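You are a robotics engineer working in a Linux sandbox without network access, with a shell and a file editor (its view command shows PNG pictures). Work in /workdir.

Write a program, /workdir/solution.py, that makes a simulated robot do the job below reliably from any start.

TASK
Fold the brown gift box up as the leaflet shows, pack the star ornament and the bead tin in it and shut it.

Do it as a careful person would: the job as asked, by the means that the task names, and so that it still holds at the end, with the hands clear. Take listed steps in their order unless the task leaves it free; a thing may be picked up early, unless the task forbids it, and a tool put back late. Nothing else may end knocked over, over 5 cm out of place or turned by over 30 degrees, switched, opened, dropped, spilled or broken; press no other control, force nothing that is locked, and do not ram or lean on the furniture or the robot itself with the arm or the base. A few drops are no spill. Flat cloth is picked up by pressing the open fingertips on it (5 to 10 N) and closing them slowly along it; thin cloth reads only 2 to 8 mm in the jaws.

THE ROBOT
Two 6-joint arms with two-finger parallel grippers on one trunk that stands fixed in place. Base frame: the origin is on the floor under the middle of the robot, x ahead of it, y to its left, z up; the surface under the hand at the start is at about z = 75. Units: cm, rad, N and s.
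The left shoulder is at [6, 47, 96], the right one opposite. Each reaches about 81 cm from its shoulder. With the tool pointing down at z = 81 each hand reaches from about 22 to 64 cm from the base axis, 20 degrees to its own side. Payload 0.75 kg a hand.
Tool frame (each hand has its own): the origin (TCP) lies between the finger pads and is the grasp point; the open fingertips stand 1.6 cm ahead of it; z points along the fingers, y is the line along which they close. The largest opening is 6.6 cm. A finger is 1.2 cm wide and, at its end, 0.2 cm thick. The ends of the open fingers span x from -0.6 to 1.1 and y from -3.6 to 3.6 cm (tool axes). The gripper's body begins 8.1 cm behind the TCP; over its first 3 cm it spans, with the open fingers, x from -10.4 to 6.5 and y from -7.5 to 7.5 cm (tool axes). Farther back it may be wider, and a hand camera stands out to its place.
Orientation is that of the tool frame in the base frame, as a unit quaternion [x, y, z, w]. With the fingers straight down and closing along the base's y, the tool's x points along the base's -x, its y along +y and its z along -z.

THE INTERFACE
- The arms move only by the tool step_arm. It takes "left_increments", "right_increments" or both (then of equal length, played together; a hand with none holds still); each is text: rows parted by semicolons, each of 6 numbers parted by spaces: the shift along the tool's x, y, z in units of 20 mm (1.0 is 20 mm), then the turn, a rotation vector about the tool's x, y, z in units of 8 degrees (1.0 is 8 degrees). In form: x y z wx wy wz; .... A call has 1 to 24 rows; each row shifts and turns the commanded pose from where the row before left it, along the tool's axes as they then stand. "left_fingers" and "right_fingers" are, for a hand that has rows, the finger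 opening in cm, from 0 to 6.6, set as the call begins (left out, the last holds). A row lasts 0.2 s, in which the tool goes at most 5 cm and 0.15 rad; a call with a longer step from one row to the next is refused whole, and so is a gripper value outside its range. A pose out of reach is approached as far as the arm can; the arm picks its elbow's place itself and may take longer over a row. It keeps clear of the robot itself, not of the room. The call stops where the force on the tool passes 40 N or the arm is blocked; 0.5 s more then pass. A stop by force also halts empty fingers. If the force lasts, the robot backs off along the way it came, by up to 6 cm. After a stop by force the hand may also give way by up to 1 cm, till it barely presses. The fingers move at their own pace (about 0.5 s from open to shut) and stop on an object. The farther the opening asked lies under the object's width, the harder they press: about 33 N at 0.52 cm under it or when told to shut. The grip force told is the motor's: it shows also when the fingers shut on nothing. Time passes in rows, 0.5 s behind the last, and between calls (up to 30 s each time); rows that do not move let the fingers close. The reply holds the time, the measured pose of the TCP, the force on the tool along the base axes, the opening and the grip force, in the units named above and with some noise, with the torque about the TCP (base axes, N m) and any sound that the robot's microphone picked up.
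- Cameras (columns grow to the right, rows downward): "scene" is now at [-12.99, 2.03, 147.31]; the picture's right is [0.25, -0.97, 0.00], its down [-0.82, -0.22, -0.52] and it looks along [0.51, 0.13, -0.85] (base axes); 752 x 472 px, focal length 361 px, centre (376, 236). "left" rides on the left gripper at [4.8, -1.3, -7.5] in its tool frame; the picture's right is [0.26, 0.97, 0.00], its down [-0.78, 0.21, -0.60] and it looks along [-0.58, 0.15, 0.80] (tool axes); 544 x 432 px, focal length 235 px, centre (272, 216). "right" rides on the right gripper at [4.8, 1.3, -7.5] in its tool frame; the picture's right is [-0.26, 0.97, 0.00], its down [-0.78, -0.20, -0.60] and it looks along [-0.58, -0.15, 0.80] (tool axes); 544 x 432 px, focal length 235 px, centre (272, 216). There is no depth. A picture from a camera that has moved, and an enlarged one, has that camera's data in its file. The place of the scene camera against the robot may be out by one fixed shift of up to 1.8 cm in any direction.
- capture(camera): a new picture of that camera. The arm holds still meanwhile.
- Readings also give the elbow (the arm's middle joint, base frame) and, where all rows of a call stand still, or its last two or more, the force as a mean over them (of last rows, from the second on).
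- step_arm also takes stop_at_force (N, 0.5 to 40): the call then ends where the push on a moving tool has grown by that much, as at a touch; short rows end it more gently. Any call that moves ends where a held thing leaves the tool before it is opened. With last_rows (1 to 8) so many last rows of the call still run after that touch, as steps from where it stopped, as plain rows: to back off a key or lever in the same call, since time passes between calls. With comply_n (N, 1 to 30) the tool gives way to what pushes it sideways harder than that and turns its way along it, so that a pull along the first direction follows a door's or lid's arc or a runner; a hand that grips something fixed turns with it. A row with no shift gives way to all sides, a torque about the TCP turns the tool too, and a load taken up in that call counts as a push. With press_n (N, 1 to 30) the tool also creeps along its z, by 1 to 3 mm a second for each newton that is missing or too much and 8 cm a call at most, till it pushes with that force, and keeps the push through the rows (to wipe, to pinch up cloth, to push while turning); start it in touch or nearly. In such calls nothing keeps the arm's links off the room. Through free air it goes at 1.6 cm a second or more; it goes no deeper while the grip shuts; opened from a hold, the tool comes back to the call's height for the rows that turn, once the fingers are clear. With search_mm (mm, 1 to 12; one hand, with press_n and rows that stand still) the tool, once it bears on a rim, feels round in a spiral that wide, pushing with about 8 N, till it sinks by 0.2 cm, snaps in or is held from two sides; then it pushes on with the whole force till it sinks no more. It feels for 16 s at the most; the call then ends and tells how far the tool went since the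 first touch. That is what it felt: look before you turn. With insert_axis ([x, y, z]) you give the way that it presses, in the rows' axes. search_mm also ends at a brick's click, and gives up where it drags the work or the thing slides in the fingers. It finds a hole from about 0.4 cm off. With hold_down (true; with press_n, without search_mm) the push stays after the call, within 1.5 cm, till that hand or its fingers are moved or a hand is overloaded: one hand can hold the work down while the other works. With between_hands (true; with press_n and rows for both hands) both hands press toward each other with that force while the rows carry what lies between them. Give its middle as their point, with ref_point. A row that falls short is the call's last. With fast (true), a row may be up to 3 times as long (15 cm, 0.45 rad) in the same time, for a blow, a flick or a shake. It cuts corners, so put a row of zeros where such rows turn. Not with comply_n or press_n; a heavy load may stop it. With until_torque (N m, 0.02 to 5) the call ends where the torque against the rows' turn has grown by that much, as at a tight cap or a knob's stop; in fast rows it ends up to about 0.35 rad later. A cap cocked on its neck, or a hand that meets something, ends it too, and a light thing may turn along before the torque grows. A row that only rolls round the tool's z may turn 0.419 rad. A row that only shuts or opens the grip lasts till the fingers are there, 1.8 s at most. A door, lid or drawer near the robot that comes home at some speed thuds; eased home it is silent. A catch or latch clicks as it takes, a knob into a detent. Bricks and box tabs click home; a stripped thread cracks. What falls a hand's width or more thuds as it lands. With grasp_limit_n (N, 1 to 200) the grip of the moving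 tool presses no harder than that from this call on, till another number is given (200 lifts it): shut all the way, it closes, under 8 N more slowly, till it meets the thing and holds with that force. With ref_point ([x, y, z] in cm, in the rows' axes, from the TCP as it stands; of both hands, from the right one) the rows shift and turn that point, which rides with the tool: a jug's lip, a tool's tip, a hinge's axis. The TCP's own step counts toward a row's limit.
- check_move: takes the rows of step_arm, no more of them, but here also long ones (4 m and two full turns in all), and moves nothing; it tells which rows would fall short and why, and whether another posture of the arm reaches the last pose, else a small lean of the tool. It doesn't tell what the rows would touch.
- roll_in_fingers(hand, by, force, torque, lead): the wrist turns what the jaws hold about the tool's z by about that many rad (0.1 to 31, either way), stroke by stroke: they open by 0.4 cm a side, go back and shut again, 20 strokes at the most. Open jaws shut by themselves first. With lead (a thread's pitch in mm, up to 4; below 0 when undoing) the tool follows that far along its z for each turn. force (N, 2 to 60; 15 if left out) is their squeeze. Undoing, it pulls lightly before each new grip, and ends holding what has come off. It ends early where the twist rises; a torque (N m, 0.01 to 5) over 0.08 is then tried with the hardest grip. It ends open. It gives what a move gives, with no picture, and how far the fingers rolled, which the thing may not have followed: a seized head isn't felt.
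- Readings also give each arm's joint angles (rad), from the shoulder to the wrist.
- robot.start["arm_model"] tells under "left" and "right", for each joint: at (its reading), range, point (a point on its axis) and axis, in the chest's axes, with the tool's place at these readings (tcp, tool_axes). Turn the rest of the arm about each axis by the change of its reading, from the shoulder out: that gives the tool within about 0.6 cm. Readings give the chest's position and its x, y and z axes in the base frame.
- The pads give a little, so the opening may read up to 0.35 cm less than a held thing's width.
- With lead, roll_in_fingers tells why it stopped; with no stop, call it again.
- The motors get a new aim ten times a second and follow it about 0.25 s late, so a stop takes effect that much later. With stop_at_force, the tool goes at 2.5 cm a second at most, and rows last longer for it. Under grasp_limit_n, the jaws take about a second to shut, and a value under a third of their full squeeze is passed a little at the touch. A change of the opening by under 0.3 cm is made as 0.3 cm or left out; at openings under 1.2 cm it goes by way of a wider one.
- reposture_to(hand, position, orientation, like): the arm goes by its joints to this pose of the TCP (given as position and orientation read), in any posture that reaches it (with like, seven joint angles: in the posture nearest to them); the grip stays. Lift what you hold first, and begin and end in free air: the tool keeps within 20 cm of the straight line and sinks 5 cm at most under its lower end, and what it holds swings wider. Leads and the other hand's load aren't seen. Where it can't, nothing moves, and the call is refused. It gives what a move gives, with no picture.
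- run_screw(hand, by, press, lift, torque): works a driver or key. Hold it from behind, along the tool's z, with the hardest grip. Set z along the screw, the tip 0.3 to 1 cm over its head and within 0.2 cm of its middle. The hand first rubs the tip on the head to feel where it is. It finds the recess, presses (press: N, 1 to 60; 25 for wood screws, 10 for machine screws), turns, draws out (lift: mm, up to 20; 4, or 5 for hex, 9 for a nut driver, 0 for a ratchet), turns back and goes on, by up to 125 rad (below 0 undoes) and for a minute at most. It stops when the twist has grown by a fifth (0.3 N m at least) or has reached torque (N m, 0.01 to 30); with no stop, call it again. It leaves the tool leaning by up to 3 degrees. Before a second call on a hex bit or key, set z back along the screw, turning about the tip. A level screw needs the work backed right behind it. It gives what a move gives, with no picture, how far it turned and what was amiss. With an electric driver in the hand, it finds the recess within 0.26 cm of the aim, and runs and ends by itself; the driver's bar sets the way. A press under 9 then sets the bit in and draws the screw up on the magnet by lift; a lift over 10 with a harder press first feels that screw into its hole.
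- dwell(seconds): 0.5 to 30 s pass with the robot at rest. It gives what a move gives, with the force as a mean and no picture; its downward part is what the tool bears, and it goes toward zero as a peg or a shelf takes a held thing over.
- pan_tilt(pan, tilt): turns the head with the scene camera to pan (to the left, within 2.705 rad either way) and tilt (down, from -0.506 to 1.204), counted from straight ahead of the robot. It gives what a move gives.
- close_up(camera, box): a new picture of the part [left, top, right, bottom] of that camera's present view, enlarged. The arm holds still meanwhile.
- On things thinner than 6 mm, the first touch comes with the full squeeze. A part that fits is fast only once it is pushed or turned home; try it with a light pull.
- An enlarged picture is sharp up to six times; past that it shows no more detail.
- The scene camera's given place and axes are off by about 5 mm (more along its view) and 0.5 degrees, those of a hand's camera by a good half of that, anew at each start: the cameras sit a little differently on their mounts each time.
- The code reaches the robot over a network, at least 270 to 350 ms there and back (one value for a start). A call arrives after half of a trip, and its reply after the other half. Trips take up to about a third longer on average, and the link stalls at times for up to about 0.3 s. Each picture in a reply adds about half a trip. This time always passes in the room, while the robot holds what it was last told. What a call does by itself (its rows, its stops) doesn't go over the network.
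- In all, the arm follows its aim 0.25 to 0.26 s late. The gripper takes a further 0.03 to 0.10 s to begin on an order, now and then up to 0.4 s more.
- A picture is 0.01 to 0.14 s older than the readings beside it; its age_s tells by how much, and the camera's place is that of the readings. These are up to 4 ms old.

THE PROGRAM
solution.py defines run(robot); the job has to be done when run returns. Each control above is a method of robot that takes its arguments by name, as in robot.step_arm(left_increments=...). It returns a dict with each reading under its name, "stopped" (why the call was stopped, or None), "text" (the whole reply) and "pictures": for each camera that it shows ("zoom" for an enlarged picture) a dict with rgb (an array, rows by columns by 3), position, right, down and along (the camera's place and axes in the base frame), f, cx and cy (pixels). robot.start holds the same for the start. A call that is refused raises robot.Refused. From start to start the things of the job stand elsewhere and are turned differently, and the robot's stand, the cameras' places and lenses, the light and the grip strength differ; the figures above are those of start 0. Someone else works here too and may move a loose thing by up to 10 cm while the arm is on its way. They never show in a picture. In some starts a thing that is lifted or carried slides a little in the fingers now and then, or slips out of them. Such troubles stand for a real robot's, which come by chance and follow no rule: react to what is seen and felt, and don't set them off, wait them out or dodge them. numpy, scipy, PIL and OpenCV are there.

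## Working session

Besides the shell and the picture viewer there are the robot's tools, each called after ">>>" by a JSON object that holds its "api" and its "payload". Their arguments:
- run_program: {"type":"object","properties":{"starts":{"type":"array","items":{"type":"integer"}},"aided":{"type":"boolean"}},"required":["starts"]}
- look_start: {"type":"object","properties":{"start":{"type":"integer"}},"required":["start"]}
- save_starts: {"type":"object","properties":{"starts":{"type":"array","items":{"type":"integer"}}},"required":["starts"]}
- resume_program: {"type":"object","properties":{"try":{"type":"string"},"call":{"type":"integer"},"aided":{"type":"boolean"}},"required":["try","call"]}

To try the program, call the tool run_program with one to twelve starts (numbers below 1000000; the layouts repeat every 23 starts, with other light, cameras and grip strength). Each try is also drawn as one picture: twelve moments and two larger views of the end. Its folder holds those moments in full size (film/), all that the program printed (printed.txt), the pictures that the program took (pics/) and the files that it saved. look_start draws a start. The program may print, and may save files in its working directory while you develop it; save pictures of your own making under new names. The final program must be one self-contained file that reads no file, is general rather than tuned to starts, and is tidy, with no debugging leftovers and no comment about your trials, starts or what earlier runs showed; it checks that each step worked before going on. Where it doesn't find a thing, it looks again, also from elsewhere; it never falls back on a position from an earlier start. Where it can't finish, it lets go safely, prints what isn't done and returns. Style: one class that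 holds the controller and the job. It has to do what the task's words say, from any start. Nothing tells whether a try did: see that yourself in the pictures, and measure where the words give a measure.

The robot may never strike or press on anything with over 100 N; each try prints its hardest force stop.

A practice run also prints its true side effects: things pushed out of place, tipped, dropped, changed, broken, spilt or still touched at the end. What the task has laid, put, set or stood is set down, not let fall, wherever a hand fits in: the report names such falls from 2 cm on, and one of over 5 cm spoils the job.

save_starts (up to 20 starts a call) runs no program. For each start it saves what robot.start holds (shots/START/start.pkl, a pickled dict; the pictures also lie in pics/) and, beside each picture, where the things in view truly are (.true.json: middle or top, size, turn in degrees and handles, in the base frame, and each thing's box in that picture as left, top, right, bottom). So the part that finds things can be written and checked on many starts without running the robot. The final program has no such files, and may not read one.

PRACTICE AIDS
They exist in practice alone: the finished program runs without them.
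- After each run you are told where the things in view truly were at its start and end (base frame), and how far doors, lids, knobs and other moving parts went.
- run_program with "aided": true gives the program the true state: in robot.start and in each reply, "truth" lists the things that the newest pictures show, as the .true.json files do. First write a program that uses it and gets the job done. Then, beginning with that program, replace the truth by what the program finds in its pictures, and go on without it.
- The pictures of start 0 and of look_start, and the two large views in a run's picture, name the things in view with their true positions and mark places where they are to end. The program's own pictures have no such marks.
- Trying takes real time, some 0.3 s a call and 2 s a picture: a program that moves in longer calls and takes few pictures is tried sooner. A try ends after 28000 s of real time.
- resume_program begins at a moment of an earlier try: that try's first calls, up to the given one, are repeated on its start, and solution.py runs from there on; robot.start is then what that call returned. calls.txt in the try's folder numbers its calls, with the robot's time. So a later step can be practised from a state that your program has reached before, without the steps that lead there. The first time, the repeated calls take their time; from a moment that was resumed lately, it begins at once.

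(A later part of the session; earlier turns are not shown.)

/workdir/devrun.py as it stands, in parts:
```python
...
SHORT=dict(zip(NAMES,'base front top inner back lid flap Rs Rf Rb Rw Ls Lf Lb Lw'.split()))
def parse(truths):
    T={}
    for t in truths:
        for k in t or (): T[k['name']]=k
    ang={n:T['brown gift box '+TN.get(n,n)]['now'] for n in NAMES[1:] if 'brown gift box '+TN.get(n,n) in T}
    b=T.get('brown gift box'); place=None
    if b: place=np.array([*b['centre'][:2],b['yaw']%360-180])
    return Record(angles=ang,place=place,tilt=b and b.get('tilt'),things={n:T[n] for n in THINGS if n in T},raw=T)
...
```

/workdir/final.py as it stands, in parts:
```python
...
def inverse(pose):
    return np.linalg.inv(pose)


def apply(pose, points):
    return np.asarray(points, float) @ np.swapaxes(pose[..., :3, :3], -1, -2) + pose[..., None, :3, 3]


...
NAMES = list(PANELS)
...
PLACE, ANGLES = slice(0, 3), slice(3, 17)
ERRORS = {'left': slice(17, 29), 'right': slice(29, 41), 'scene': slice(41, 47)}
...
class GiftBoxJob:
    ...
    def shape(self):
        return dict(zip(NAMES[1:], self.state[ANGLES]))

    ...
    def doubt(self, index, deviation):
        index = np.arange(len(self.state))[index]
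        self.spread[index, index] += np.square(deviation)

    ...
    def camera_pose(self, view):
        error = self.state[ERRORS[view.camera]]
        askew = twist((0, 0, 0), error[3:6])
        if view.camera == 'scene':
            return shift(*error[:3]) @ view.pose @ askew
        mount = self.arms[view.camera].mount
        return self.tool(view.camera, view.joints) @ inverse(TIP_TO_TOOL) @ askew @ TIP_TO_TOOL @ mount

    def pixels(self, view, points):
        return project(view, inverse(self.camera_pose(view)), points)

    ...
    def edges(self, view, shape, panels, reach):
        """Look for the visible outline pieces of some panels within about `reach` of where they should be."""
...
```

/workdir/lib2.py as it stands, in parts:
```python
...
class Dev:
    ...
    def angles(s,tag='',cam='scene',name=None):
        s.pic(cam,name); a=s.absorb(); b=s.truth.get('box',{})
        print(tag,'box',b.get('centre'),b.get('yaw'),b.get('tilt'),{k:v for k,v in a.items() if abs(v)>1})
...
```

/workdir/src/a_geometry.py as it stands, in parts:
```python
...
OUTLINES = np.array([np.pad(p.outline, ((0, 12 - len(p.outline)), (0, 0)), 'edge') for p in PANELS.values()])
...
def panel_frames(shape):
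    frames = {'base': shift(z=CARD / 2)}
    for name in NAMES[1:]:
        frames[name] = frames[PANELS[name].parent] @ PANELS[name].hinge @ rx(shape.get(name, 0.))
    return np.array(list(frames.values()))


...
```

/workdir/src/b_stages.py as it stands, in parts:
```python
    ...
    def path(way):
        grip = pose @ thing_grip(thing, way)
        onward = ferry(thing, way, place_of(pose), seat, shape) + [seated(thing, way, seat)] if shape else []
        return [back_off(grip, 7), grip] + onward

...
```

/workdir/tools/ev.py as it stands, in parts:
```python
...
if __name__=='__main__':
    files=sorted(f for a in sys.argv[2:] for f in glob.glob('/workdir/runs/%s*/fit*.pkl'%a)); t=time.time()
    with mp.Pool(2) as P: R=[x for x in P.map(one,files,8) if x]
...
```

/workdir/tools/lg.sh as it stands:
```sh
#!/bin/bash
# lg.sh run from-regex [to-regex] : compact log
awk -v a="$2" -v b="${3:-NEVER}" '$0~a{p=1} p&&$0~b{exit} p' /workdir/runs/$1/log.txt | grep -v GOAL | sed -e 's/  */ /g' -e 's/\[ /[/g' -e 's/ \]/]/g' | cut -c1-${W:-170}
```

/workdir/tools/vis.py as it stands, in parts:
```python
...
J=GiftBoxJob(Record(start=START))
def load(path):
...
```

```bash
cd /workdir; W=220 tools/lg.sh 082_start114 "BEGIN ear right" "END" | head -90
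```

```text
[199 472s] BEGIN ear right back ear [35. -0.8 7.2] cost 0.4 ['right 0 180', 'left 3 17 4 45 135 180']
[199 472s] bear left 3.0 17.0 4.0 45.0 135.0 180.0
[202 478s] fit 25 ls 0s true [34.9 -0.9 8.] perr [0.1 0.1 -0.7] | 
[204 482s] move l op 0.00/22 r3.9 tip [2.71 16.87 0.95] miss [-0.3 -0.1 -0.1] F [2 -3 -2]
[205 483s] move l op 0.00/22 r4.2 tip [2.96 16.81 1.24] miss [-0. -0.2 0.1] F [-1 1 -2]
[206 484s] move l op 0.00/22 r3.9 tip [3. 16.98 1.05] miss [-0. -0. -0.1] F [2 -3 -2]
[207 485s] move l op 0.00/22 r3.9 tip [2.85 17.09 0.14] miss [-0.1 0.1 -0.2] F [0 0 3]
[209 491s] fit 26 r 0s true [34.9 -0.9 8.] perr [0.2 0.2 -0.1] | 
[211 494s] move l op 0.00/22 r3.9 tip [2.95 17.05 0.14] miss [-0.1 0.1 -0.2] F [-1 1 5] r op 2.65/0 r-4.3 tip [-8.3 -11.37 2.95] miss [0.1 -0.2 -0.] F [0 1 1]
[212 495s] move l op 0.00/22 r3.9 tip [2.89 16.97 0.15] miss [-0.2 0. -0.1] F [-1 0 4] r op 0.21/28 r-4.7 tip [-7.87 -11.38 2.99] miss [0.5 -0.2 0.] F [4 2 5]
[214 504s] move l op 0.00/22 r3.5 tip [3.52 17.65 0.14] miss [0.4 0.7 -0.2] F [0 4 7] r op 0.32/28 r4.1 tip [-4.92 -7.02 3.06] miss [1.1 -2.1 -0.1] F [-5 -14 11]
[216 513s] move l op 0.00/22 r3.4 tip [3.55 17.75 0.1] miss [0.5 0.8 -0.2] F [1 5 8] r op 0.21/28 r0.6 tip [-4.19 -8.45 3.16] miss [0.3 -0.5 -0.1] F [3 0 2]
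[224 526s] fit 27 s 0s true [35.7 0.8 9.] perr [0.1 0.2 -0.7] | Rb=82(+1)
[228 536s] fit 28 ls 0s true [35.7 0.8 9.] perr [0.1 0.2 -0.6] | 
[230 539s] move l op 2.51/0 r-13.3 tip [-9.02 -0.02 5.69] miss [-0. -0. -0.1] F [0 -1 1]
[231 540s] move l op 2.51/0 r-13.5 tip [-8.32 -0.07 2.96] miss [0. -0.1 -0.1] F [0 1 1]
[232 542s] move l op 0.18/28 r-13.9 tip [-8.2 -0.15 2.94] miss [0.1 -0.2 -0.1] F [0 -2 3]
[233 544s] move l op 0.18/28 r-13.5 tip [-9.3 -1.63 3.02] miss [0.1 0.1 -0.] F [0 4 0]
[233 544s] haul left [35.8 1. 8.4] -> [35. -1. 7.5]
[237 552s] fit 29 sl 0s true [35. -0.9 9.] perr [0.1 0.2 -1.] | 
[237 552s] BEGIN ear left back ear [35.1 -0.7 8.] cost 0.3 ['right 0 180', 'left 3 17 4 45 135 180']
[237 552s] bear left 3.0 17.0 4.0 45.0 135.0 180.0
[240 557s] fit 30 ls 0s true [35. -0.9 9.] perr [0.1 0.2 -1.1] | 
[242 560s] move l op 0.00/22 r3.9 tip [2.91 16.86 0.94] miss [-0.1 -0.1 -0.2] F [2 -3 -2]
[243 562s] move l op 0.00/22 r4.1 tip [2.88 16.91 1.09] miss [-0.1 -0.1 -0.] F [0 0 -3]
[244 563s] move l op 0.00/22 r4.1 tip [3.04 16.79 1.09] miss [0. -0.2 -0.] F [1 -4 -2]
[245 564s] move l op 0.00/22 r3.9 tip [3.01 16.89 0.27] miss [0. -0.1 -0.] F [0 0 5]
[247 570s] fit 31 r 0s true [35. -0.8 9.] perr [0. 0.1 -1.] | 
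[249 573s] move l op 0.00/22 r3.9 tip [3.06 16.93 0.27] miss [-0. -0.1 -0.] F [0 0 6] r op 2.51/0 r-4.1 tip [8.17 -11.44 5.66] miss [-0. -0.2 -0.2] F [4 3 -2]
[250 574s] move l op 0.00/22 r3.9 tip [3.06 16.93 0.27] miss [-0. -0.1 -0.] F [-1 1 6] r op 2.51/0 r-3.8 tip [8.3 -11.27 5.82] miss [0.1 -0. -0.] F [0 0 -3]
[251 575s] move l op 0.00/22 r3.9 tip [3.06 16.93 0.27] miss [-0. -0.1 -0.] F [-1 1 6] r op 2.55/1 r-2.2 tip [8.89 -11.29 4.59] miss [0.9 -0.1 1.6] F [5 0 12]
[252 577s] move l op 0.00/22 r3.9 tip [3.07 16.93 0.26] miss [-0. -0.1 -0.] F [0 2 5] r op 0.00/22 r-1.7 tip [9.05 -11.31 4.75] miss [1. -0.1 1.7] F [3 1 16]
[252 577s] TROUBLE fold the left back ear in the right jaws hold 0.0 cm @ ['fold_ear', 'take', 'seize']
[259 591s] fit 32 slr 0s true [35. -0.8 9.] perr [-0.1 -0. -1.2] | 
[259 591s] BEGIN ear left back ear [34.9 -0.8 7.8] cost 2.0 ['right 6 180', 'left 3 17 4 45 135 180']
[259 591s] bear left 3.0 17.0 4.0 45.0 135.0 180.0
[262 597s] fit 33 ls 0s true [35. -0.8 9.] perr [-0.1 0. -1.2] | 
[264 600s] move l op 0.00/22 r4.0 tip [2.93 16.99 0.9] miss [-0.1 -0. -0.2] F [0 -1 1]
[265 601s] move l op 0.00/22 r4.0 tip [2.9 16.89 1.09] miss [-0.1 -0.1 -0.] F [0 0 -2]
[266 602s] move l op 0.00/22 r4.1 tip [2.94 16.86 1.04] miss [-0.1 -0.1 -0.1] F [3 -3 -2]
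[267 604s] move l op 0.00/22 r4.0 tip [2.84 17.03 0.33] miss [-0.2 0. 0.] F [-1 2 9]
[269 609s] fit 34 r 0s true [35. -0.8 9.] perr [-0.2 -0.3 -0.7] | 
[271 612s] move l op 0.00/22 r4.1 tip [3.08 17.26 0.33] miss [-0.1 0. 0.] F [-1 1 12] r op 2.51/0 r-3.7 tip [8.52 -10.73 5.91] miss [0.3 0.2 0.1] F [0 1 -2]
[272 613s] move l op 0.00/22 r4.1 tip [3.08 17.26 0.33] miss [-0.1 0. 0.] F [-1 2 10] r op 2.51/0 r-4.4 tip [8.16 -10.99 5.64] miss [-0.1 -0.1 -0.2] F [6 5 -1]
[273 614s] move l op 0.00/22 r4.1 tip [3.08 17.26 0.33] miss [-0.1 0. 0.] F [-2 1 12] r op 2.51/0 r-4.2 tip [8.24 -11.12 5.69] miss [-0. -0.2 -0.1] F [-1 0 -2]
[274 616s] move l op 0.00/21 r4.1 tip [3.08 17.25 0.33] miss [-0.2 0. 0.] F [-1 1 10] r op 2.55/2 r-1.8 tip [9.19 -10.98 4.58] miss [1.1 0.2 1.6] F [6 3 12]
[275 617s] move l op 0.00/22 r4.1 tip [3.09 17.25 0.33] miss [-0.1 0. 0.] F [0 1 11] r op 0.00/22 r-1.6 tip [9.22 -11.02 4.82] miss [1.2 0.2 1.8] F [1 1 16]
[275 617s] TROUBLE fold the left back ear in the right jaws hold 0.0 cm @ ['fold_ear', 'take', 'seize']
[282 632s] fit 35 slr 0s true [34.9 -0.8 9.] perr [-0.1 -0. -1.2] | 
[282 632s] BEGIN ear left back ear [34.8 -0.8 7.8] cost 3.5 ['right -6 180', 'left 3 17 4 45 135 180']
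[282 632s] bear left 3.0 17.0 4.0 45.0 135.0 180.0
[285 638s] fit 36 ls 0s true [34.9 -0.8 9.] perr [-0.1 0. -1.2] | 
[287 641s] move l op 0.00/22 r4.0 tip [2.83 16.8 1.02] miss [-0.2 -0.2 -0.1] F [1 -4 -2]
[288 642s] move l op 0.00/22 r4.1 tip [2.98 16.93 1.01] miss [-0. -0.1 -0.1] F [1 -3 -2]
[289 644s] move l op 0.00/22 r4.1 tip [2.96 17.04 0.32] miss [-0. 0. 0.] F [-1 -1 9]
[291 649s] fit 37 r 0s true [34.9 -0.8 9.] perr [-0.1 0. -1.2] | 
[293 652s] move l op 0.00/22 r4.1 tip [2.98 17.02 0.32] miss [-0. 0. 0.] F [-2 1 10] r op 2.51/0 r-3.9 tip [8.16 -11.57 5.77] miss [0. -0.1 -0.] F [0 0 1]
[294 653s] move l op 0.00/22 r4.1 tip [2.99 17.02 0.32] miss [-0. 0. 0.] F [-1 1 8] r op 2.58/2 r-1.9 tip [9.23 -11.57 4.58] miss [1.3 -0.3 1.5] F [2 -3 14]
[295 655s] move l op 0.00/22 r4.1 tip [2.99 17.02 0.32] miss [-0. 0. 0.] F [-2 3 9] r op 0.00/22 r-1.7 tip [9.43 -11.65 4.83] miss [1.5 -0.4 1.8] F [1 -3 16]
[295 655s] TROUBLE fold the left back ear in the right jaws hold 0.0 cm @ ['fold_ear', 'take', 'seize']
[302 669s] fit 38 slr 0s true [34.9 -0.8 9.] perr [0. 0. -1.5] | Ls=72(+4)
[302 669s] BEGIN ear left back ear [34.9 -0.8 7.5] cost 5.3 ['right 0 180', 'left 3 17 4 45 135 180']
[302 669s] bear left 3.0 17.0 4.0 45.0 135.0 180.0
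[305 674s] fit 39 ls 0s true [34.9 -0.8 9.] perr [-0.1 0. -1.3] | Ls=72(+3)
[307 677s] move l op 0.00/22 r4.3 tip [2.91 16.93 0.96] miss [-0.1 -0.1 -0.1] F [0 0 2]
[308 678s] move l op 0.00/23 r3.8 tip [3.1 17.05 1.07] miss [0.1 0. -0.] F [-3 3 1]
[309 680s] move l op 0.00/22 r3.8 tip [3.2 16.99 0.31] miss [0.2 -0. 0.] F [1 -1 12]
[311 686s] fit 40 r 0s true [34.9 -0.8 8.] perr [-0.2 0. -0.3] | Ls=72(+3)
[313 688s] move l op 0.00/21 r3.8 tip [3.33 16.97 0.31] miss [0.2 -0. 0.] F [1 -1 10] r op 2.51/0 r-4.1 tip [8.61 -11.28 5.62] miss [0. -0.1 -0.1] F [0 0 -3]
[314 690s] move l op 0.00/22 r3.8 tip [3.33 16.97 0.31] miss [0.2 -0. 0.] F [3 0 10] r op 2.51/0 r-3.9 tip [8.56 -11.24 3.06] miss [0.2 -0. 0.1] F [1 0 2]
[315 691s] move l op 0.00/22 r3.9 tip [3.32 16.97 0.31] miss [0.2 -0. 0.] F [1 0 9] r op 0.00/22 r-3.9 tip [8.51 -11.25 2.87] miss [0.1 -0. -0.1] F [1 0 1]
[315 691s] TROUBLE fold the left back ear in the right jaws hold 0.0 cm @ ['fold_ear', 'take', 'seize']
[322 706s] fit 41 slr 0s true [34.9 -0.8 9.] perr [-0. -0. -1.4] | Ls=67(+4)
```

```bash
cd /workdir; cat tools/vis.py | head -40; python - <<'E'
import pickle,sys
sys.path.insert(0,'/workdir')
from devrun import *
for n in (25,26,27,28,29,30,31,32,34,38,40,41):
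    r=pickle.load(open('runs/082_start114/fit%03d.pkl'%n,'rb'))
    T=parse([v['truth'] for v in r['views']])
    est=dict(zip(NAMES[1:],r['after'][ANGLES]))
    print(n,' '.join('%s=%.0f/%.0f'%(SHORT[k],a,est[k]) for k,a in T.angles.items() if k.startswith(('left','right')) and 'wing' not in k), r['after'][ERRORS['right']][:3], (r['after'][ERRORS['right']][3:]*1000).round())
E
python tools/vis.py 082_start114 31 32
```

```text
"""Offline replay of saved fits. usage: vis.py run fitno... (draws overlay) | import"""
import sys,glob; sys.path.insert(0,'/workdir')
from devrun import *
START=pickle.load(open('/workdir/shots/0/start.pkl','rb'))
J=GiftBoxJob(Record(start=START))
def load(path):
    r=pickle.load(open(path,'rb')); J.state=r['state'].copy(); J.spread=r['spread'].copy(); J.mat=r['mat']; J.clutter=r['clutter']
    J.unsure=dict(r['unsure']) if isinstance(r['unsure'],dict) else None
    if J.unsure is None:
        n=int(path[-7:-4]); prev=path[:-7]+'%03d.pkl'%(n-1)
        old=pickle.load(open(prev,'rb'))['after'] if os.path.exists(prev) else r['state']
        J.unsure={k:old[3+NAMES.index(k)-1] for k in r['unsure']}
    for h in HANDS: J.arms[h].mount=r['mount'][h]
    views=[]
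    for v in r['views']:
        p=dict(v['pic']); p['rgb']=cv2.imdecode(p['rgb'],1); w=develop(v['camera'],p); w.joints=v['joints']; w.rgb=p['rgb']; views.append(w)
    T=parse([v['truth'] for v in sorted(r['views'],key=lambda v:v['camera'])]); return r,views,T
def draw(view,reach=.14,shape=None):
    k=float(os.environ.get('K',1)); im=cv2.resize(view.rgb[...,::-1],None,fx=k,fy=k,interpolation=cv2.INTER_CUBIC)
    f=J.edges(view,shape or J.shape(),np.ones(len(NAMES),bool),reach)
    a=(J.pixels(view,f.points)+.5)*k-.5; b=(J.pixels(view,f.points+f.across*f.offset[:,None])+.5)*k-.5
    for p,q,s in zip(a,b,f.strength):
        cv2.circle(im,tuple(np.rint(p*8).astype(int)),12,(255,0,0) if s>.2 else (0,0,255),-1,cv2.LINE_AA,3)
        if s>.2: cv2.circle(im,tuple(np.rint(q*8).astype(int)),8,(0,255,255),-1,cv2.LINE_AA,3)
    return im
def errs(T,names=None):
    e={n:J.angle(n)-x for n,x in T.angles.items()}
    if 'top' in e and 'inner' in e: e['inner']+=e.pop('top')
    return e
def show(T,r):
    e=errs(T); return '%s '%(J.state[PLACE]-T.place if T.place is not None else '')+' '.join('%s=%.0f(%+.0f)'%(SHORT[n],T.angles[n],x) for n,x in e.items() if n in r['unsure'] or abs(x)>2.5)
if __name__=='__main__':
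    ims=[]
    for n in sys.argv[2:]:
        r,views,T=load(glob.glob('/workdir/runs/%s*/fit%03d.pkl'%(sys.argv[1],int(n)))[0]); t=time.time(); J.refit(views,r.get('released',True)); print(n,show(T,r),'%.1fs'%(time.time()-t)); ims+=[draw(v) for v in views if v.camera[0] in os.environ.get('C','slr')]
    W=max(i.shape[1] for i in ims); H=max(i.shape[0] for i in ims); ims=[np.pad(i,((0,H-i.shape[0]),(0,W-i.shape[1]),(0,0))) for i in ims]; ims+=[ims[0]*0]*(len(ims)%2*(len(ims)>1))
    cv2.imwrite('/workdir/m.png',np.vstack([np.hstack(ims[k:k+2]) for k in range(0,len(ims),2)]))
25 Rs=78/77 Rf=-1/-1 Ls=81/82 Lf=-1/-1 Lb=-1/0 [ 0.1 -0.4 -0.1] [ -1.  -3.  -2. -15.   5.   6. -88. -14. -34.]
26 Rs=78/77 Rf=-1/-1 Rb=-1/-1 Ls=81/82 Lf=-1/-1 [ 0.2 -0.4 -0.2] [  4.  -4.  -2. -16.   5.   6. -79. -13. -37.]
27 Rf=-1/-1 Rb=82/83 [ 0.2 -0.4 -0.2] [  5.  -4.  -2. -16.   5.   6. -79. -14. -38.]
28 Rs=78/77 Rf=-1/-1 Rb=82/83 Ls=81/82 Lf=-1/-1 Lb=-1/1 [ 0.1 -0.4 -0.2] [  5.  -4.  -2. -16.   5.   6. -78. -14. -38.]
29 Rs=76/75 Rf=-1/-1 Rb=82/83 Ls=81/82 Lf=-1/-2 Lb=-1/1 [ 0.1 -0.4 -0.2] [  5.  -4.  -3. -16.   5.   6. -79. -14. -38.]
30 Rs=76/75 Rf=-1/-1 Rb=82/83 Ls=81/82 Lf=-1/-2 Lb=-1/1 [ 0.1 -0.4 -0.2] [  5.  -4.  -3. -16.   5.   6. -79. -14. -38.]
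31 Rf=-1/-1 Rb=81/83 Ls=81/82 Lf=-1/-2 Lb=-1/0 [ 0.1 -0.4 -0.2] [  6.  -4.  -2. -16.   5.   7. -78. -14. -38.]
32 Rf=-1/-1 Rb=81/83 Ls=80/82 Lf=-1/-2 Lb=-1/0 [ 0.2 -0.3 -0.1] [  8.  -5.  -1. -11.   3.   9. -79. -13. -26.]
34 Rf=-1/-1 Rb=81/82 Ls=80/82 Lf=-1/-2 Lb=-1/0 [ 0.2 -0.3 -0.1] [  8.  -5.  -1. -10.   3.   9. -80. -12. -24.]
38 Rf=-1/-1 Rb=81/82 Ls=72/76 Lf=-1/-2 Lb=0/0 [ 0.2 -0.3 -0.1] [  8.  -5.  -1. -11.   3.   9. -81. -12. -24.]
40 Rf=-1/-1 Rb=81/82 Ls=72/75 Lf=-1/-1 Lb=0/0 [ 0.2 -0.3 -0.1] [  8.  -5.  -1. -11.   3.   9. -81. -12. -24.]
41 Rf=-1/-1 Rb=81/82 Ls=67/71 Lf=-1/-2 Lb=-0/-0 [ 0.3 -0.3 -0.1] [  7.  -4.  -1. -11.   3.   9. -81. -11. -23.]
31 [-0.  -0.1 -0.7]  0.0s
32 [-0.1 -0.  -1.2]  0.1s
```

View /workdir/m.png

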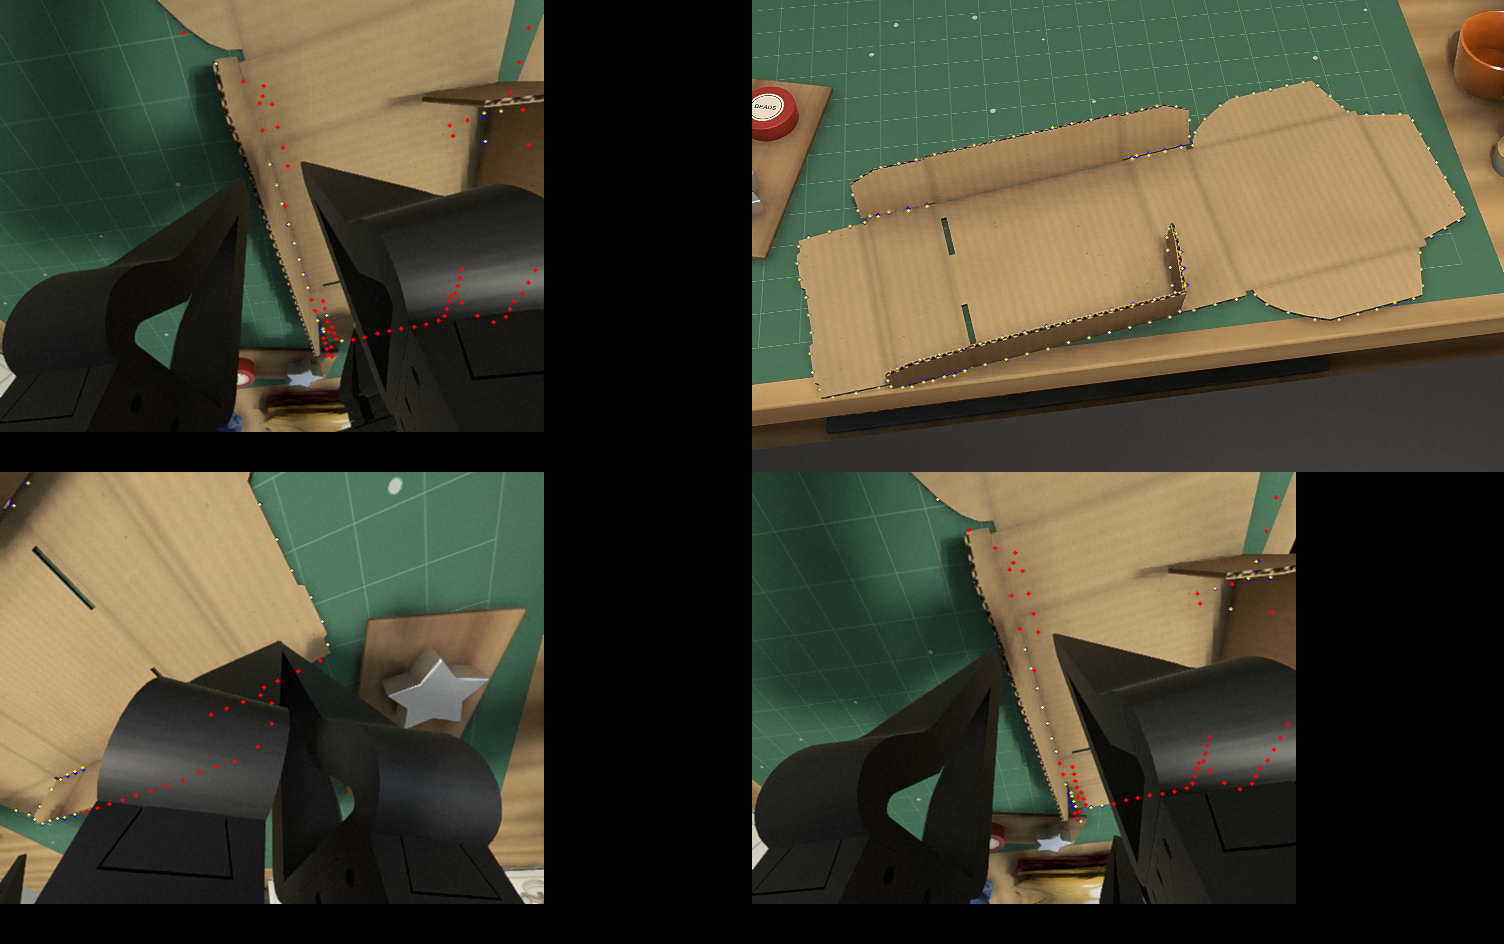

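```bash
cd /workdir; cat src/b2_pictures.py; sed -n 1,60p src/a_geometry.py | grep -n "TIP\|FINGER\|CARD\|WIDE" ; grep -n "TIP_TO_TOOL\|^FINGER\|^BODY\|def hand_balls" -A1 src/a_geometry.py
```

```text
# ---------------------------------------------------------------------------- pictures

# The outlines of the open fingers' ends in the right hand's picture, and the middles of their tips in the tool frame.
FINGER_OUTLINES = np.array([[(150, 211), (191, 185), (200, 203), (192, 245)], [(385, 149), (342, 146), (342, 168), (362, 206)]], float)
FINGER_TIPS = np.array([(.38, -3.33, 1.6), (.38, 3.33, 1.6)])


def ramp(values, zero, one):
    return np.clip((values - zero) / (one - zero), 0, 1)


def develop(camera, picture):
    """A picture's geometry, and maps of its brightness and of the colours that matter."""
    rgb = cv2.GaussianBlur(picture['rgb'].astype(np.float32), (0, 0), .7) + 4
    red, green, blue = np.moveaxis(np.log(rgb), -1, 0)
    warm, yellow = red - green, red - blue
    grey = ramp(np.abs(warm), .24, .16) * ramp(np.abs(yellow), .3, .2)
    robot = cv2.morphologyEx(((grey > .5) | (rgb.max(-1) < 36)).astype(np.uint8), cv2.MORPH_OPEN, np.ones((5, 5)))
    pose = shift(*picture['position'])
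    pose[:3, :3] = np.column_stack([picture[axis] for axis in ('right', 'down', 'along')])
    return Record(camera=camera, pose=pose, focus=picture['f'], centre=np.array([picture['cx'], picture['cy']]) - .5,
                  size=rgb.shape[1::-1], light=rgb.mean(-1), warmth=rgb[..., 0] - rgb[..., 1],
                  card=ramp(yellow, .18, .28) * ramp(warm, -.08, .02) * ramp(warm, .55, .42),
                  green=ramp(warm, -.14, -.26) * ramp(green - blue, -.05, .05),
                  silver=grey * ramp(rgb.mean(-1), 70, 105), red=ramp(warm, .4, .6) * ramp(green - blue, .45, .3),
                  open=1 - cv2.dilate(robot, np.ones((7, 7))).astype(np.float32))


def project(view, to_camera, points):
    local = apply(to_camera, points)
    return view.centre + view.focus * local[..., :2] / np.maximum(local[..., 2:], .01)


def sample(image, seen):
    if not seen.size:
        return np.zeros(seen.shape[:-1], np.float32)
    flat = np.clip(seen, -9, 9999).astype(np.float32).reshape(len(seen), -1, 2)
    return cv2.remap(image, flat, None, cv2.INTER_LINEAR).reshape(seen.shape[:-1])


def clip_near(outline, near=1.):
    """The part of a polygon that lies in front of the camera."""
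    kept = []
    for a, b in zip(outline, np.roll(outline, -1, 0)):
        if a[2] > near:
            kept.append(a)
        if (a[2] > near) != (b[2] > near):
            kept.append(a + (b - a) * (near - a[2]) / (b[2] - a[2]))
    return np.array(kept)


def first_hit(frames, eye, points, own):
    """How far behind each point its line of sight first meets another panel than its own."""
    to_panel = inverse(frames)
    start, end = apply(to_panel, [eye]), apply(to_panel, points)
    part = (np.sign(start[..., 2]) * CARD / 2 - start[..., 2]) / (end[..., 2] - start[..., 2] + 1e-9)
    x, y = np.moveaxis((start + (end - start) * part[..., None])[..., None, :2], -1, 0)
    a, b = OUTLINES[:, None], np.roll(OUTLINES, -1, 1)[:, None]
    crossed = ((a[..., 1] > y) != (b[..., 1] > y)) & (
        x < a[..., 0] + (b[..., 0] - a[..., 0]) * (y - a[..., 1]) / (b[..., 1] - a[..., 1] + 1e-9))
    hit = (crossed.sum(-1) % 2 == 1) & (part > 0) & (np.arange(len(frames))[:, None] != own)
    return np.where(hit, (part - 1) * np.linalg.norm(points - eye, axis=1), np.inf).min(0)


def edge_scores(view, seen, bare, cut_face):
    """How much each line of pixels looks like the outer edge of a piece of card.

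    Against the mat the colour tells. Against other card only the shading does, at both rims of the cut face.
    """
    light, warmth, card, unmasked = (sample(image, seen).mean(-1) for image in (view.light, view.warmth, view.card, view.open))
    level = np.roll(light, 1, 1) + np.roll(light, -1, 1) + 20
    colour = np.maximum(0, (np.roll(warmth, 1, 1) - np.roll(warmth, -1, 1)) / level / .14)
    shade = np.abs(np.roll(light, 1, 1) - np.roll(light, -1, 1)) / level
    shade = shade ** 2 / (shade ** 2 + .03 ** 2) * (1 - np.minimum(colour, 1)) * np.roll(card, 2, 1)
    inner_rim = np.take_along_axis(shade, np.maximum(np.arange(shade.shape[1]) - cut_face, 0), 1)
    score = np.where(bare[:, None], np.maximum(colour, .3 * (shade + inner_rim)), .6 * (shade + inner_rim)) * (unmasked > .9)
    score[:, :3] = score[:, -1:] = 0
    return score


def camera_mount(view):
    """The pose of a hand's camera in the tool frame, from where it shows the open fingers."""
    mirror = 1 if view.camera == 'right' else -1
    along = unit(np.array([-.5765, -.153 * mirror, .8027]))
    down = unit(np.cross(along, (-.2565 * mirror, .9665, 0)))
    mount = shift(4.82, 1.29 * mirror, -7.45)
    mount[:3, :3] = np.column_stack([np.cross(down, along), down, along])
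    brightness, rows, sides = np.ascontiguousarray(np.log(view.light[:, ::mirror] + 6)), [], []
    for outline, tip in zip(FINGER_OUTLINES, FINGER_TIPS * (1, mirror, 1)):
        rim = np.linspace(outline[:-1], outline[1:], 14)[2:-2]
        normal = unit(np.diff(outline, axis=0))[:, ::-1] * (1, -1)
        normal *= np.sign(((rim[0] - outline.mean(0)) * normal).sum(1))[:, None]
        offset = np.zeros(2)
        for span, step in ((22, 1), (1, .2)):
            offsets = offset + grid(*[np.arange(-span, span + .01, step)] * 2)[:, None, None]
            contrast = sample(brightness, offsets + rim + 1.5 * normal) - sample(brightness, offsets + rim - 1.5 * normal)
            offset = offsets[np.clip(contrast, 0, 1.2).mean((1, 2)).argmax(), 0, 0]
        column, row = outline[1:3].mean(0) + offset
        seen = (np.array([column if mirror > 0 else view.size[0] - 1 - column, row]) - view.centre) / view.focus
        ray = unit(mount[:3, :3] @ np.r_[seen, 1])
        rows.append(np.eye(3) - np.outer(ray, ray))
        sides.append(rows[-1] @ tip)
    mount[:3, 3] += np.clip(np.linalg.solve(sum(rows), sum(sides)) - mount[:3, 3], -.7, .7)
    return mount
125:TIP_TO_TOOL = shift(-.38, 0, -1.6)
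126-TIP_HALF_WIDTH = .53
--
129:BODY = np.array([(0, y, -9.6, 2) for y in (-6, -3, 0, 3, 6)]
130-                + [(4.8, 0, -7.7, 2), (-4, 0, -10.5, 2.6), (-8, 0, -10.5, 2.6),
--
132:FINGER = np.array([(.3, .7, -6, 1.6), (.3, .5, -3.5, 1.1), (.35, .3, -1.2, .8), (.38, .1, 1, .6)])
133-FOREARM_RADIUS = 3.8
--
184:def hand_balls(opening):
185-    finger = FINGER + (0, opening / 2, 0, 0)
```

```bash
cd /workdir; cat > /tmp/f.py <<'E'
import sys; sys.path.insert(0,'/workdir/tools')
from vis import *
ims=[]
for run,n in [a.split(':') for a in sys.argv[1:]]:
    r,views,T=load(glob.glob('/workdir/runs/%s*/fit%03d.pkl'%(run,int(n)))[0]); J.state=r['after']
    for v in views:
        if v.camera=='scene': continue
        im=v.rgb[...,::-1].copy(); im=cv2.resize(im,None,fx=2,fy=2,interpolation=cv2.INTER_CUBIC)
        tool=J.tool(v.camera,v.joints); op=float(os.environ.get('OP',2.5))
        pts=[(x,s*op/2,1.6-d) for s in(-1,1) for x in(-.15,.38,.91) for d in (0,)]+[(.38,s*op/2,1.6+d) for s in(-1,1) for d in (1,2,3,4,4.6)]
        for p in (J.pixels(v,apply(tool,np.array(pts)))+.5)*2-.5: cv2.circle(im,tuple(np.rint(p).astype(int)),3,(0,0,255),-1)
        print(run,n,v.camera,J.arms[v.camera].mount[:3,3].round(2).tolist(),(inverse(J.box())@tool@inverse(TIP_TO_TOOL))[:3,3].round(2).tolist())
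        ims.append(im[100:700,200:900])
cv2.imwrite('/workdir/m.png',np.hstack(ims))
E
python /tmp/f.py 082_start114:26 082_start114:31; W=250 tools/lg.sh 082_start114 "\[2\|^\[1" "BEGIN ear right" | grep -i "holds\|hold\|TROUBLE" | head
```

```text
082_start114 26 right [5.0, 1.14, -7.48] [-8.76, -11.47, 7.24]
082_start114 31 right [5.0, 1.14, -7.48] [8.38, -11.35, 7.17]awk: warning: escape sequence `\[' treated as plain `['
awk: warning: escape sequence `\|' treated as plain `|'
awk: cmd. line:1: (FILENAME=/workdir/runs/082_start114/log.txt FNR=1) fatal: invalid regexp: unbalanced [: /[2|^[1/
```

View /workdir/m.png

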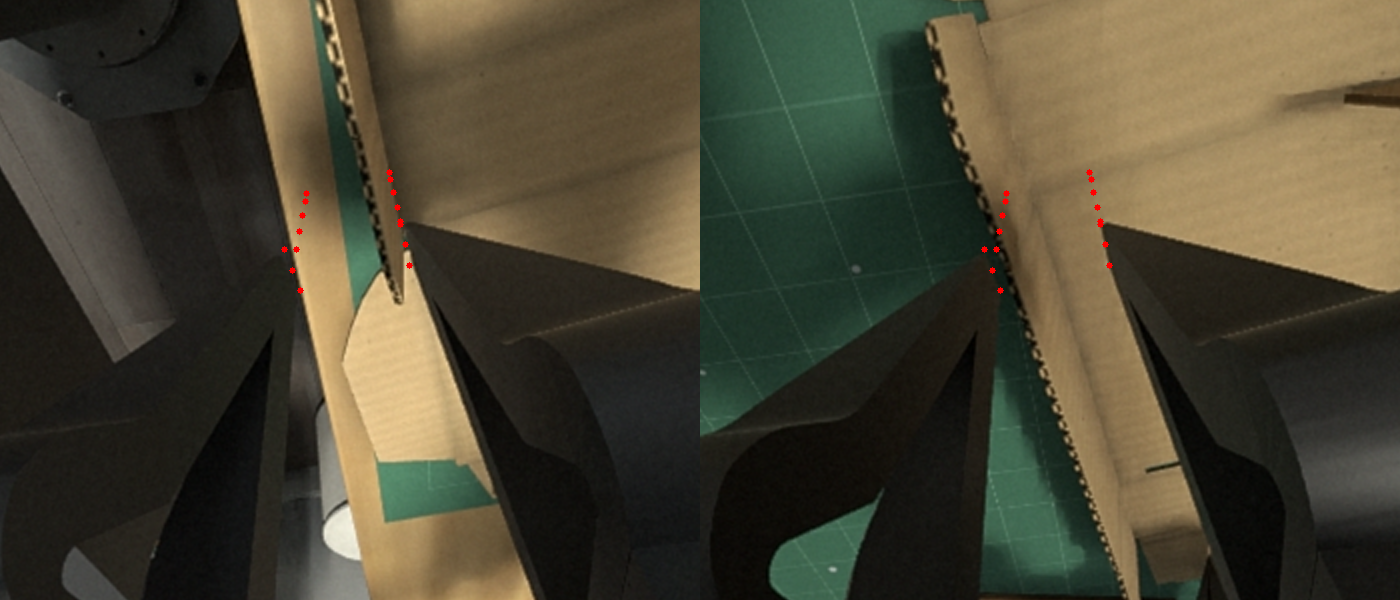

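```bash
cd /workdir; sed -n 195,297p src/a_geometry.py | grep -n "PANELS\b" | head -3; grep -n "def panel_table\|^PANELS\|^def blank" -A32 src/a_geometry.py | head -70; cat > /tmp/g.py <<'E'
import sys; sys.path.insert(0,'/workdir/tools')
from vis import *
np.set_printoptions(precision=2)
r,views,T=load('/workdir/runs/082_start114/fit031.pkl'); J.state=r['after']
v=views[0]; tool=J.tool(v.camera,v.joints)
k=NAMES.index('left back ear')
pts=apply(J.box()@panel_frames(J.shape())[k],np.pad(OUTLINES[k],((0,0),(0,1))))
print(apply(inverse(J.box()),pts)); print(apply(inverse(tool),pts)); print((J.pixels(v,pts)+.5)*2-.5+(500,-100))
print(inverse(J.box())@tool)
E
python /tmp/g.py
```

```text
49:PANELS = box_panels()
50:NAMES = list(PANELS)
52:OUTLINES = np.array([np.pad(p.outline, ((0, 12 - len(p.outline)), (0, 0)), 'edge') for p in PANELS.values()])
243:PANELS = box_panels()
244-NAMES = list(PANELS)
245-# OUTLINES holds the corners of all panels; CARRIES[i, j] tells whether crease j moves panel i.
246-OUTLINES = np.array([np.pad(p.outline, ((0, 12 - len(p.outline)), (0, 0)), 'edge') for p in PANELS.values()])
247-CARRIES = np.array([[name in panel.chain for name in NAMES] for panel in PANELS.values()])
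248-
249-
250-def carried_by(creases):
251-    return CARRIES[:, [NAMES.index(name) for name in creases]].any(1)
252-
253-
254-def panel_frame(name, shape):
255-    """The frame of a panel in the box frame; `shape` holds the angles of the creases."""
256-    frame = shift(z=CARD / 2)
257-    for link in PANELS[name].chain[1:]:
258-        frame = frame @ PANELS[link].hinge @ rx(shape.get(link, 0.))
259-    return frame
260-
261-
262-def panel_frames(shape):
263-    frames = {'base': shift(z=CARD / 2)}
264-    for name in NAMES[1:]:
265-        frames[name] = frames[PANELS[name].parent] @ PANELS[name].hinge @ rx(shape.get(name, 0.))
266-    return np.array(list(frames.values()))
267-
268-
269-def panel_blocks(shape, pose=np.eye(4), but=()):
270-    return [block((*panel.outline.min(0), -CARD / 2), (*panel.outline.max(0), CARD / 2), pose @ frame)
271-            for (name, panel), frame in zip(PANELS.items(), panel_frames(shape)) if name not in but]
272-
273-
274-def outline_pieces(length=1.5):
275-    """The outlines of all panels, cut into short straight pieces."""
[[  7.64 -13.52   0.43]
 [  8.12 -13.52   4.02]
 [  8.26 -11.6    5.01]
 [  8.29  -7.82   5.01]
 [  7.69  -7.82   0.43]
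 [  7.69  -7.82   0.43]
 [  7.69  -7.82   0.43]
 [  7.69  -7.82   0.43]
 [  7.69  -7.82   0.43]
 [  7.69  -7.82   0.43]
 [  7.69  -7.82   0.43]
 [  7.69  -7.82   0.43]]
[[ 2.48  0.15  8.4 ]
 [ 2.52 -0.03  4.79]
 [ 0.61 -0.07  3.77]
 [-3.17 -0.03  3.73]
 [-3.22  0.2   8.34]
 [-3.22  0.2   8.34]
 [-3.22  0.2   8.34]
 [-3.22  0.2   8.34]
 [-3.22  0.2   8.34]
 [-3.22  0.2   8.34]
 [-3.22  0.2   8.34]
 [-3.22  0.2   8.34]]
[[1034.56   90.12]
 [1023.89  119.01]
 [1042.36  208.54]
 [1076.21  327.36]
 [1076.35  253.67]
 [1076.35  253.67]
 [1076.35  253.67]
 [1076.35  253.67]
 [1076.35  253.67]
 [1076.35  253.67]
 [1076.35  253.67]
 [1076.35  253.67]]
[[ -0.02  -1.    -0.08   8.51]
 [ -1.     0.02  -0.01 -10.95]
 [  0.01   0.08  -1.     8.76]
 [  0.     0.     0.     1.  ]]
```

```bash
cd /workdir; nproc; cat > tools/reg.py <<'E'
"""How well are the hand views registered? Multi-start with a loosened arm."""
import sys; sys.path.insert(0,'/workdir/tools')
from vis import *
from multiprocessing import Pool
ALL=np.ones(len(NAMES),bool)
def support(v):
    f=J.edges(v,J.shape(),ALL,.12); return (f.size*f.open*(f.strength-.3)).sum(),(f.size*f.open).sum()
def one(path):
    cv2.setNumThreads(1)
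    r,views,T=load(path); out=[]
    for v in views:
        if v.camera=='scene': continue
        J.state=r['after'].copy(); s0,n=support(v); e=ERRORS[v.camera]; tip0=(inverse(J.box())@J.tool(v.camera,v.joints)@inverse(TIP_TO_TOOL))[:3,3]
        best=(s0,np.zeros(3)); cam=J.camera_pose(v)
        for d in [(0,0),(.8,0),(-.8,0),(0,.8),(0,-.8)]:
            J.state=r['after'].copy(); J.state[e][:3]+=cam[:3,:2]@d
            J.spread=np.diag(np.r_[.01,.01,.01,[1.]*14,[1e-4]*30]**2); J.doubt(e,(.7,)*3+(.004,)*9)
            J.fit([v],ALL,(.5,.35,.25,.18,.14)); s,_=support(v)
            if s>best[0]: best=s,(inverse(J.box())@J.tool(v.camera,v.joints)@inverse(TIP_TO_TOOL))[:3,3]-tip0
        out.append((path,v.camera,r['step'],r['released'],s0,best[0],n,best[1]))
    return out
if __name__=='__main__':
    paths=sorted(p for a in sys.argv[1:] for p in glob.glob('/workdir/runs/%s*/fit*.pkl'%a))
    res=[x for o in Pool(os.cpu_count()).map(one,paths,8) for x in o]
    pickle.dump(res,open('/tmp/reg.pkl','wb')); print(len(res))
    for p,c,st,rel,s0,s1,n,d in res:
        if np.linalg.norm(d)>.4 and s1>s0+3: print(p[14:],c[0],st,rel,'%.0f->%.0f of %.0f'%(s0,s1,n),d)
E
time OMP_NUM_THREADS=1 OPENBLAS_NUM_THREADS=1 python tools/reg.py 082_start114 082_start109 082_start94
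```

```text
2
227
082_start109/fit063.pkl l flap True 20->30 of 54 [-1.2 -0.  -0.1]
082_start109/fit071.pkl r shut True 10->15 of 61 [ 0.4 -0.2  0.2]
082_start114/fit026.pkl r ear right back ear False 1->7 of 49 [-0.8  0.1 -0.6]
082_start114/fit031.pkl r ear left back ear False -14->7 of 81 [-1.2  0.7 -0.1]
082_start114/fit032.pkl r ear left back ear True -8->13 of 83 [-1.3  0.4 -0.2]
082_start114/fit034.pkl r ear left back ear False -8->-2 of 79 [-1.2  0.4 -0.2]
082_start114/fit035.pkl r ear left back ear True -10->16 of 82 [-1.3  0.6 -0.2]
082_start114/fit037.pkl r ear left back ear False -8->15 of 81 [-1.4  0.2 -0.2]
082_start114/fit038.pkl r ear left back ear True -12->-7 of 77 [ 0.8 -0.3 -0. ]
082_start114/fit041.pkl r ear left back ear True -11->1 of 79 [-1.3  0.3 -0.1]
082_start94/fit004.pkl r pinch right side False -3->26 of 43 [ 1.4 -0.3  0.1]
082_start94/fit055.pkl l back True 18->21 of 38 [-0.4 -0.   0.2]
082_start94/fit056.pkl l wing right wing False 27->35 of 61 [ 0.3  0.  -0.4]
real	0m20.207s
user	0m37.770s
sys	0m0.768s
```

```bash
cd /workdir; time OMP_NUM_THREADS=1 OPENBLAS_NUM_THREADS=1 python tools/reg.py 082 079 | grep -v start114; python - <<'E'
import pickle,numpy as np
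res=pickle.load(open('/tmp/reg.pkl','rb'))
q=np.array([s0/max(n,1) for p,c,st,rel,s0,s1,n,d in res]); print(np.percentile(q,(1,2,5,10,25,50,75,95)).round(2))
E
```

```text
1864
079_start69/fit052.pkl l wing right wing True 22->27 of 47 [-0.8 -0.  -0.1]
079_start70/fit014.pkl l ear right back ear False 6->14 of 36 [-0.7 -0.  -0.3]
079_start70/fit016.pkl l ear right back ear True 14->20 of 41 [-0.6 -0.  -0. ]
079_start70/fit025.pkl l ear right front ear False -3->12 of 21 [-0.9  0.1  0.3]
079_start70/fit038.pkl l push True 32->35 of 77 [-0.2  0.5  0.2]
079_start70/fit049.pkl l roll True 21->25 of 43 [-0.3  0.3  0.1]
079_start70/fit061.pkl r back False 14->17 of 31 [-1.1 -0.   0.3]
079_start70/fit062.pkl r back True 13->17 of 28 [-0.8 -0.1  0.5]
079_start70/fit072.pkl l flap False 28->32 of 64 [-0.7 -0.   0.2]
079_start72/fit048.pkl r roll True 23->26 of 53 [-0.  -0.2  0.4]
079_start75/fit017.pkl r ear right back ear False 10->18 of 40 [ 0.  -0.8 -0.2]
079_start75/fit041.pkl l push True 31->34 of 62 [-0.   0.6  0.2]
079_start75/fit045.pkl r roll True 24->27 of 57 [-0.  -0.   0.5]
079_start75/fit047.pkl l back True 16->22 of 41 [ 0.2  0.  -0.4]
079_start75/fit053.pkl l wing right wing False 22->27 of 50 [ 0.3  0.  -0.3]
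079_start75/fit059.pkl l wing left wing False 21->25 of 49 [ 0.3 -0.2  0.7]
079_start76/fit058.pkl l curl True 22->32 of 56 [ 0.1 -0.2 -0.4]
079_start76/fit077.pkl l wing left wing True 20->30 of 53 [ 0.4 -0.1 -0.3]
079_start79/fit016.pkl l ear right back ear False 1->9 of 19 [ 0.6  1.1 -0.3]
079_start79/fit041.pkl l push True 35->38 of 67 [-0.1  0.4  0.2]
079_start82/fit018.pkl l ear right back ear False 7->20 of 45 [0.8 0.2 0.4]
079_start82/fit020.pkl l ear right back ear True 8->20 of 46 [0.8 0.2 0.4]
079_start82/fit021.pkl l ear left back ear False 3->11 of 30 [ 0.8 -0.1 -0.1]
079_start82/fit030.pkl l ear right front ear False -4->14 of 23 [ 0.6 -0.3  0.4]
079_start82/fit039.pkl r curl False 6->21 of 26 [-0.8  0.7 -0. ]
079_start85/fit018.pkl l ear right back ear False 1->22 of 38 [-0.7 -0.  -0.3]
082_start100/fit058.pkl l wing right wing False 20->27 of 60 [-1.1 -0.1 -0.2]
082_start100/fit061.pkl l wing left wing False 18->24 of 56 [-0.8 -0.  -0.4]
082_start103/fit004.pkl r pinch right side False 5->28 of 54 [-0.   1.2  0. ]
082_start103/fit016.pkl l ear right back ear False 5->12 of 24 [ 0.  -0.5 -0. ]
082_start103/fit041.pkl l push True 20->29 of 46 [-0.2  0.3  0.2]
082_start104/fit073.pkl l flap False 20->25 of 50 [-0.3 -0.2 -0.2]
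082_start109/fit063.pkl l flap True 20->30 of 54 [-1.2 -0.  -0.1]
082_start109/fit071.pkl r shut True 10->15 of 61 [ 0.4 -0.2  0.2]
082_start111/fit017.pkl l pinch left side True 17->20 of 47 [-0.   0.4  0.2]
082_start111/fit041.pkl l push True 22->26 of 42 [-0.2  0.9  0.3]
082_start111/fit045.pkl l roll True 16->20 of 38 [-0.2 -0.1  0.3]
082_start111/fit057.pkl l wing left wing True 16->28 of 45 [-0.5 -0.1  0.2]
082_start111/fit062.pkl l flap False 8->13 of 81 [ 0.3  0.4 -0.8]
082_start111/fit064.pkl l flap False 5->8 of 71 [ 0.4  0.2 -0.9]
082_start113/fit004.pkl l pinch right side False -7->25 of 87 [-1.3  0.3 -0. ]
082_start113/fit005.pkl l pinch right side True 9->17 of 92 [-0.5  0.6  0.2]
082_start113/fit020.pkl l ear right back ear False 4->11 of 19 [ 0.1 -1.1 -0.1]
082_start94/fit004.pkl r pinch right side False -3->26 of 43 [ 1.4 -0.3  0.1]
082_start94/fit055.pkl l back True 18->21 of 38 [-0.4 -0.   0.2]
082_start94/fit056.pkl l wing right wing False 27->35 of 61 [ 0.3  0.  -0.4]
082_start95/fit029.pkl r ear right front ear False 7->12 of 36 [ 0.2 -0.2  0.4]
082_start95/fit069.pkl r shut False 4->9 of 15 [-0.3 -0.  -0.5]
082_start96/fit065.pkl l seat bead tin False 2->5 of 27 [0.4 0.3 0.2]
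082_start97/fit020.pkl l ear right back ear False 0->12 of 23 [-0.4  1.3  0.2]
082_start97/fit051.pkl l back True 24->28 of 48 [-0.7 -0.3  0.6]
[0.   0.16 0.29 0.35 0.43 0.5  0.56 0.63]
real	2m33.419s
user	4m57.342s
sys	0m4.726s
```

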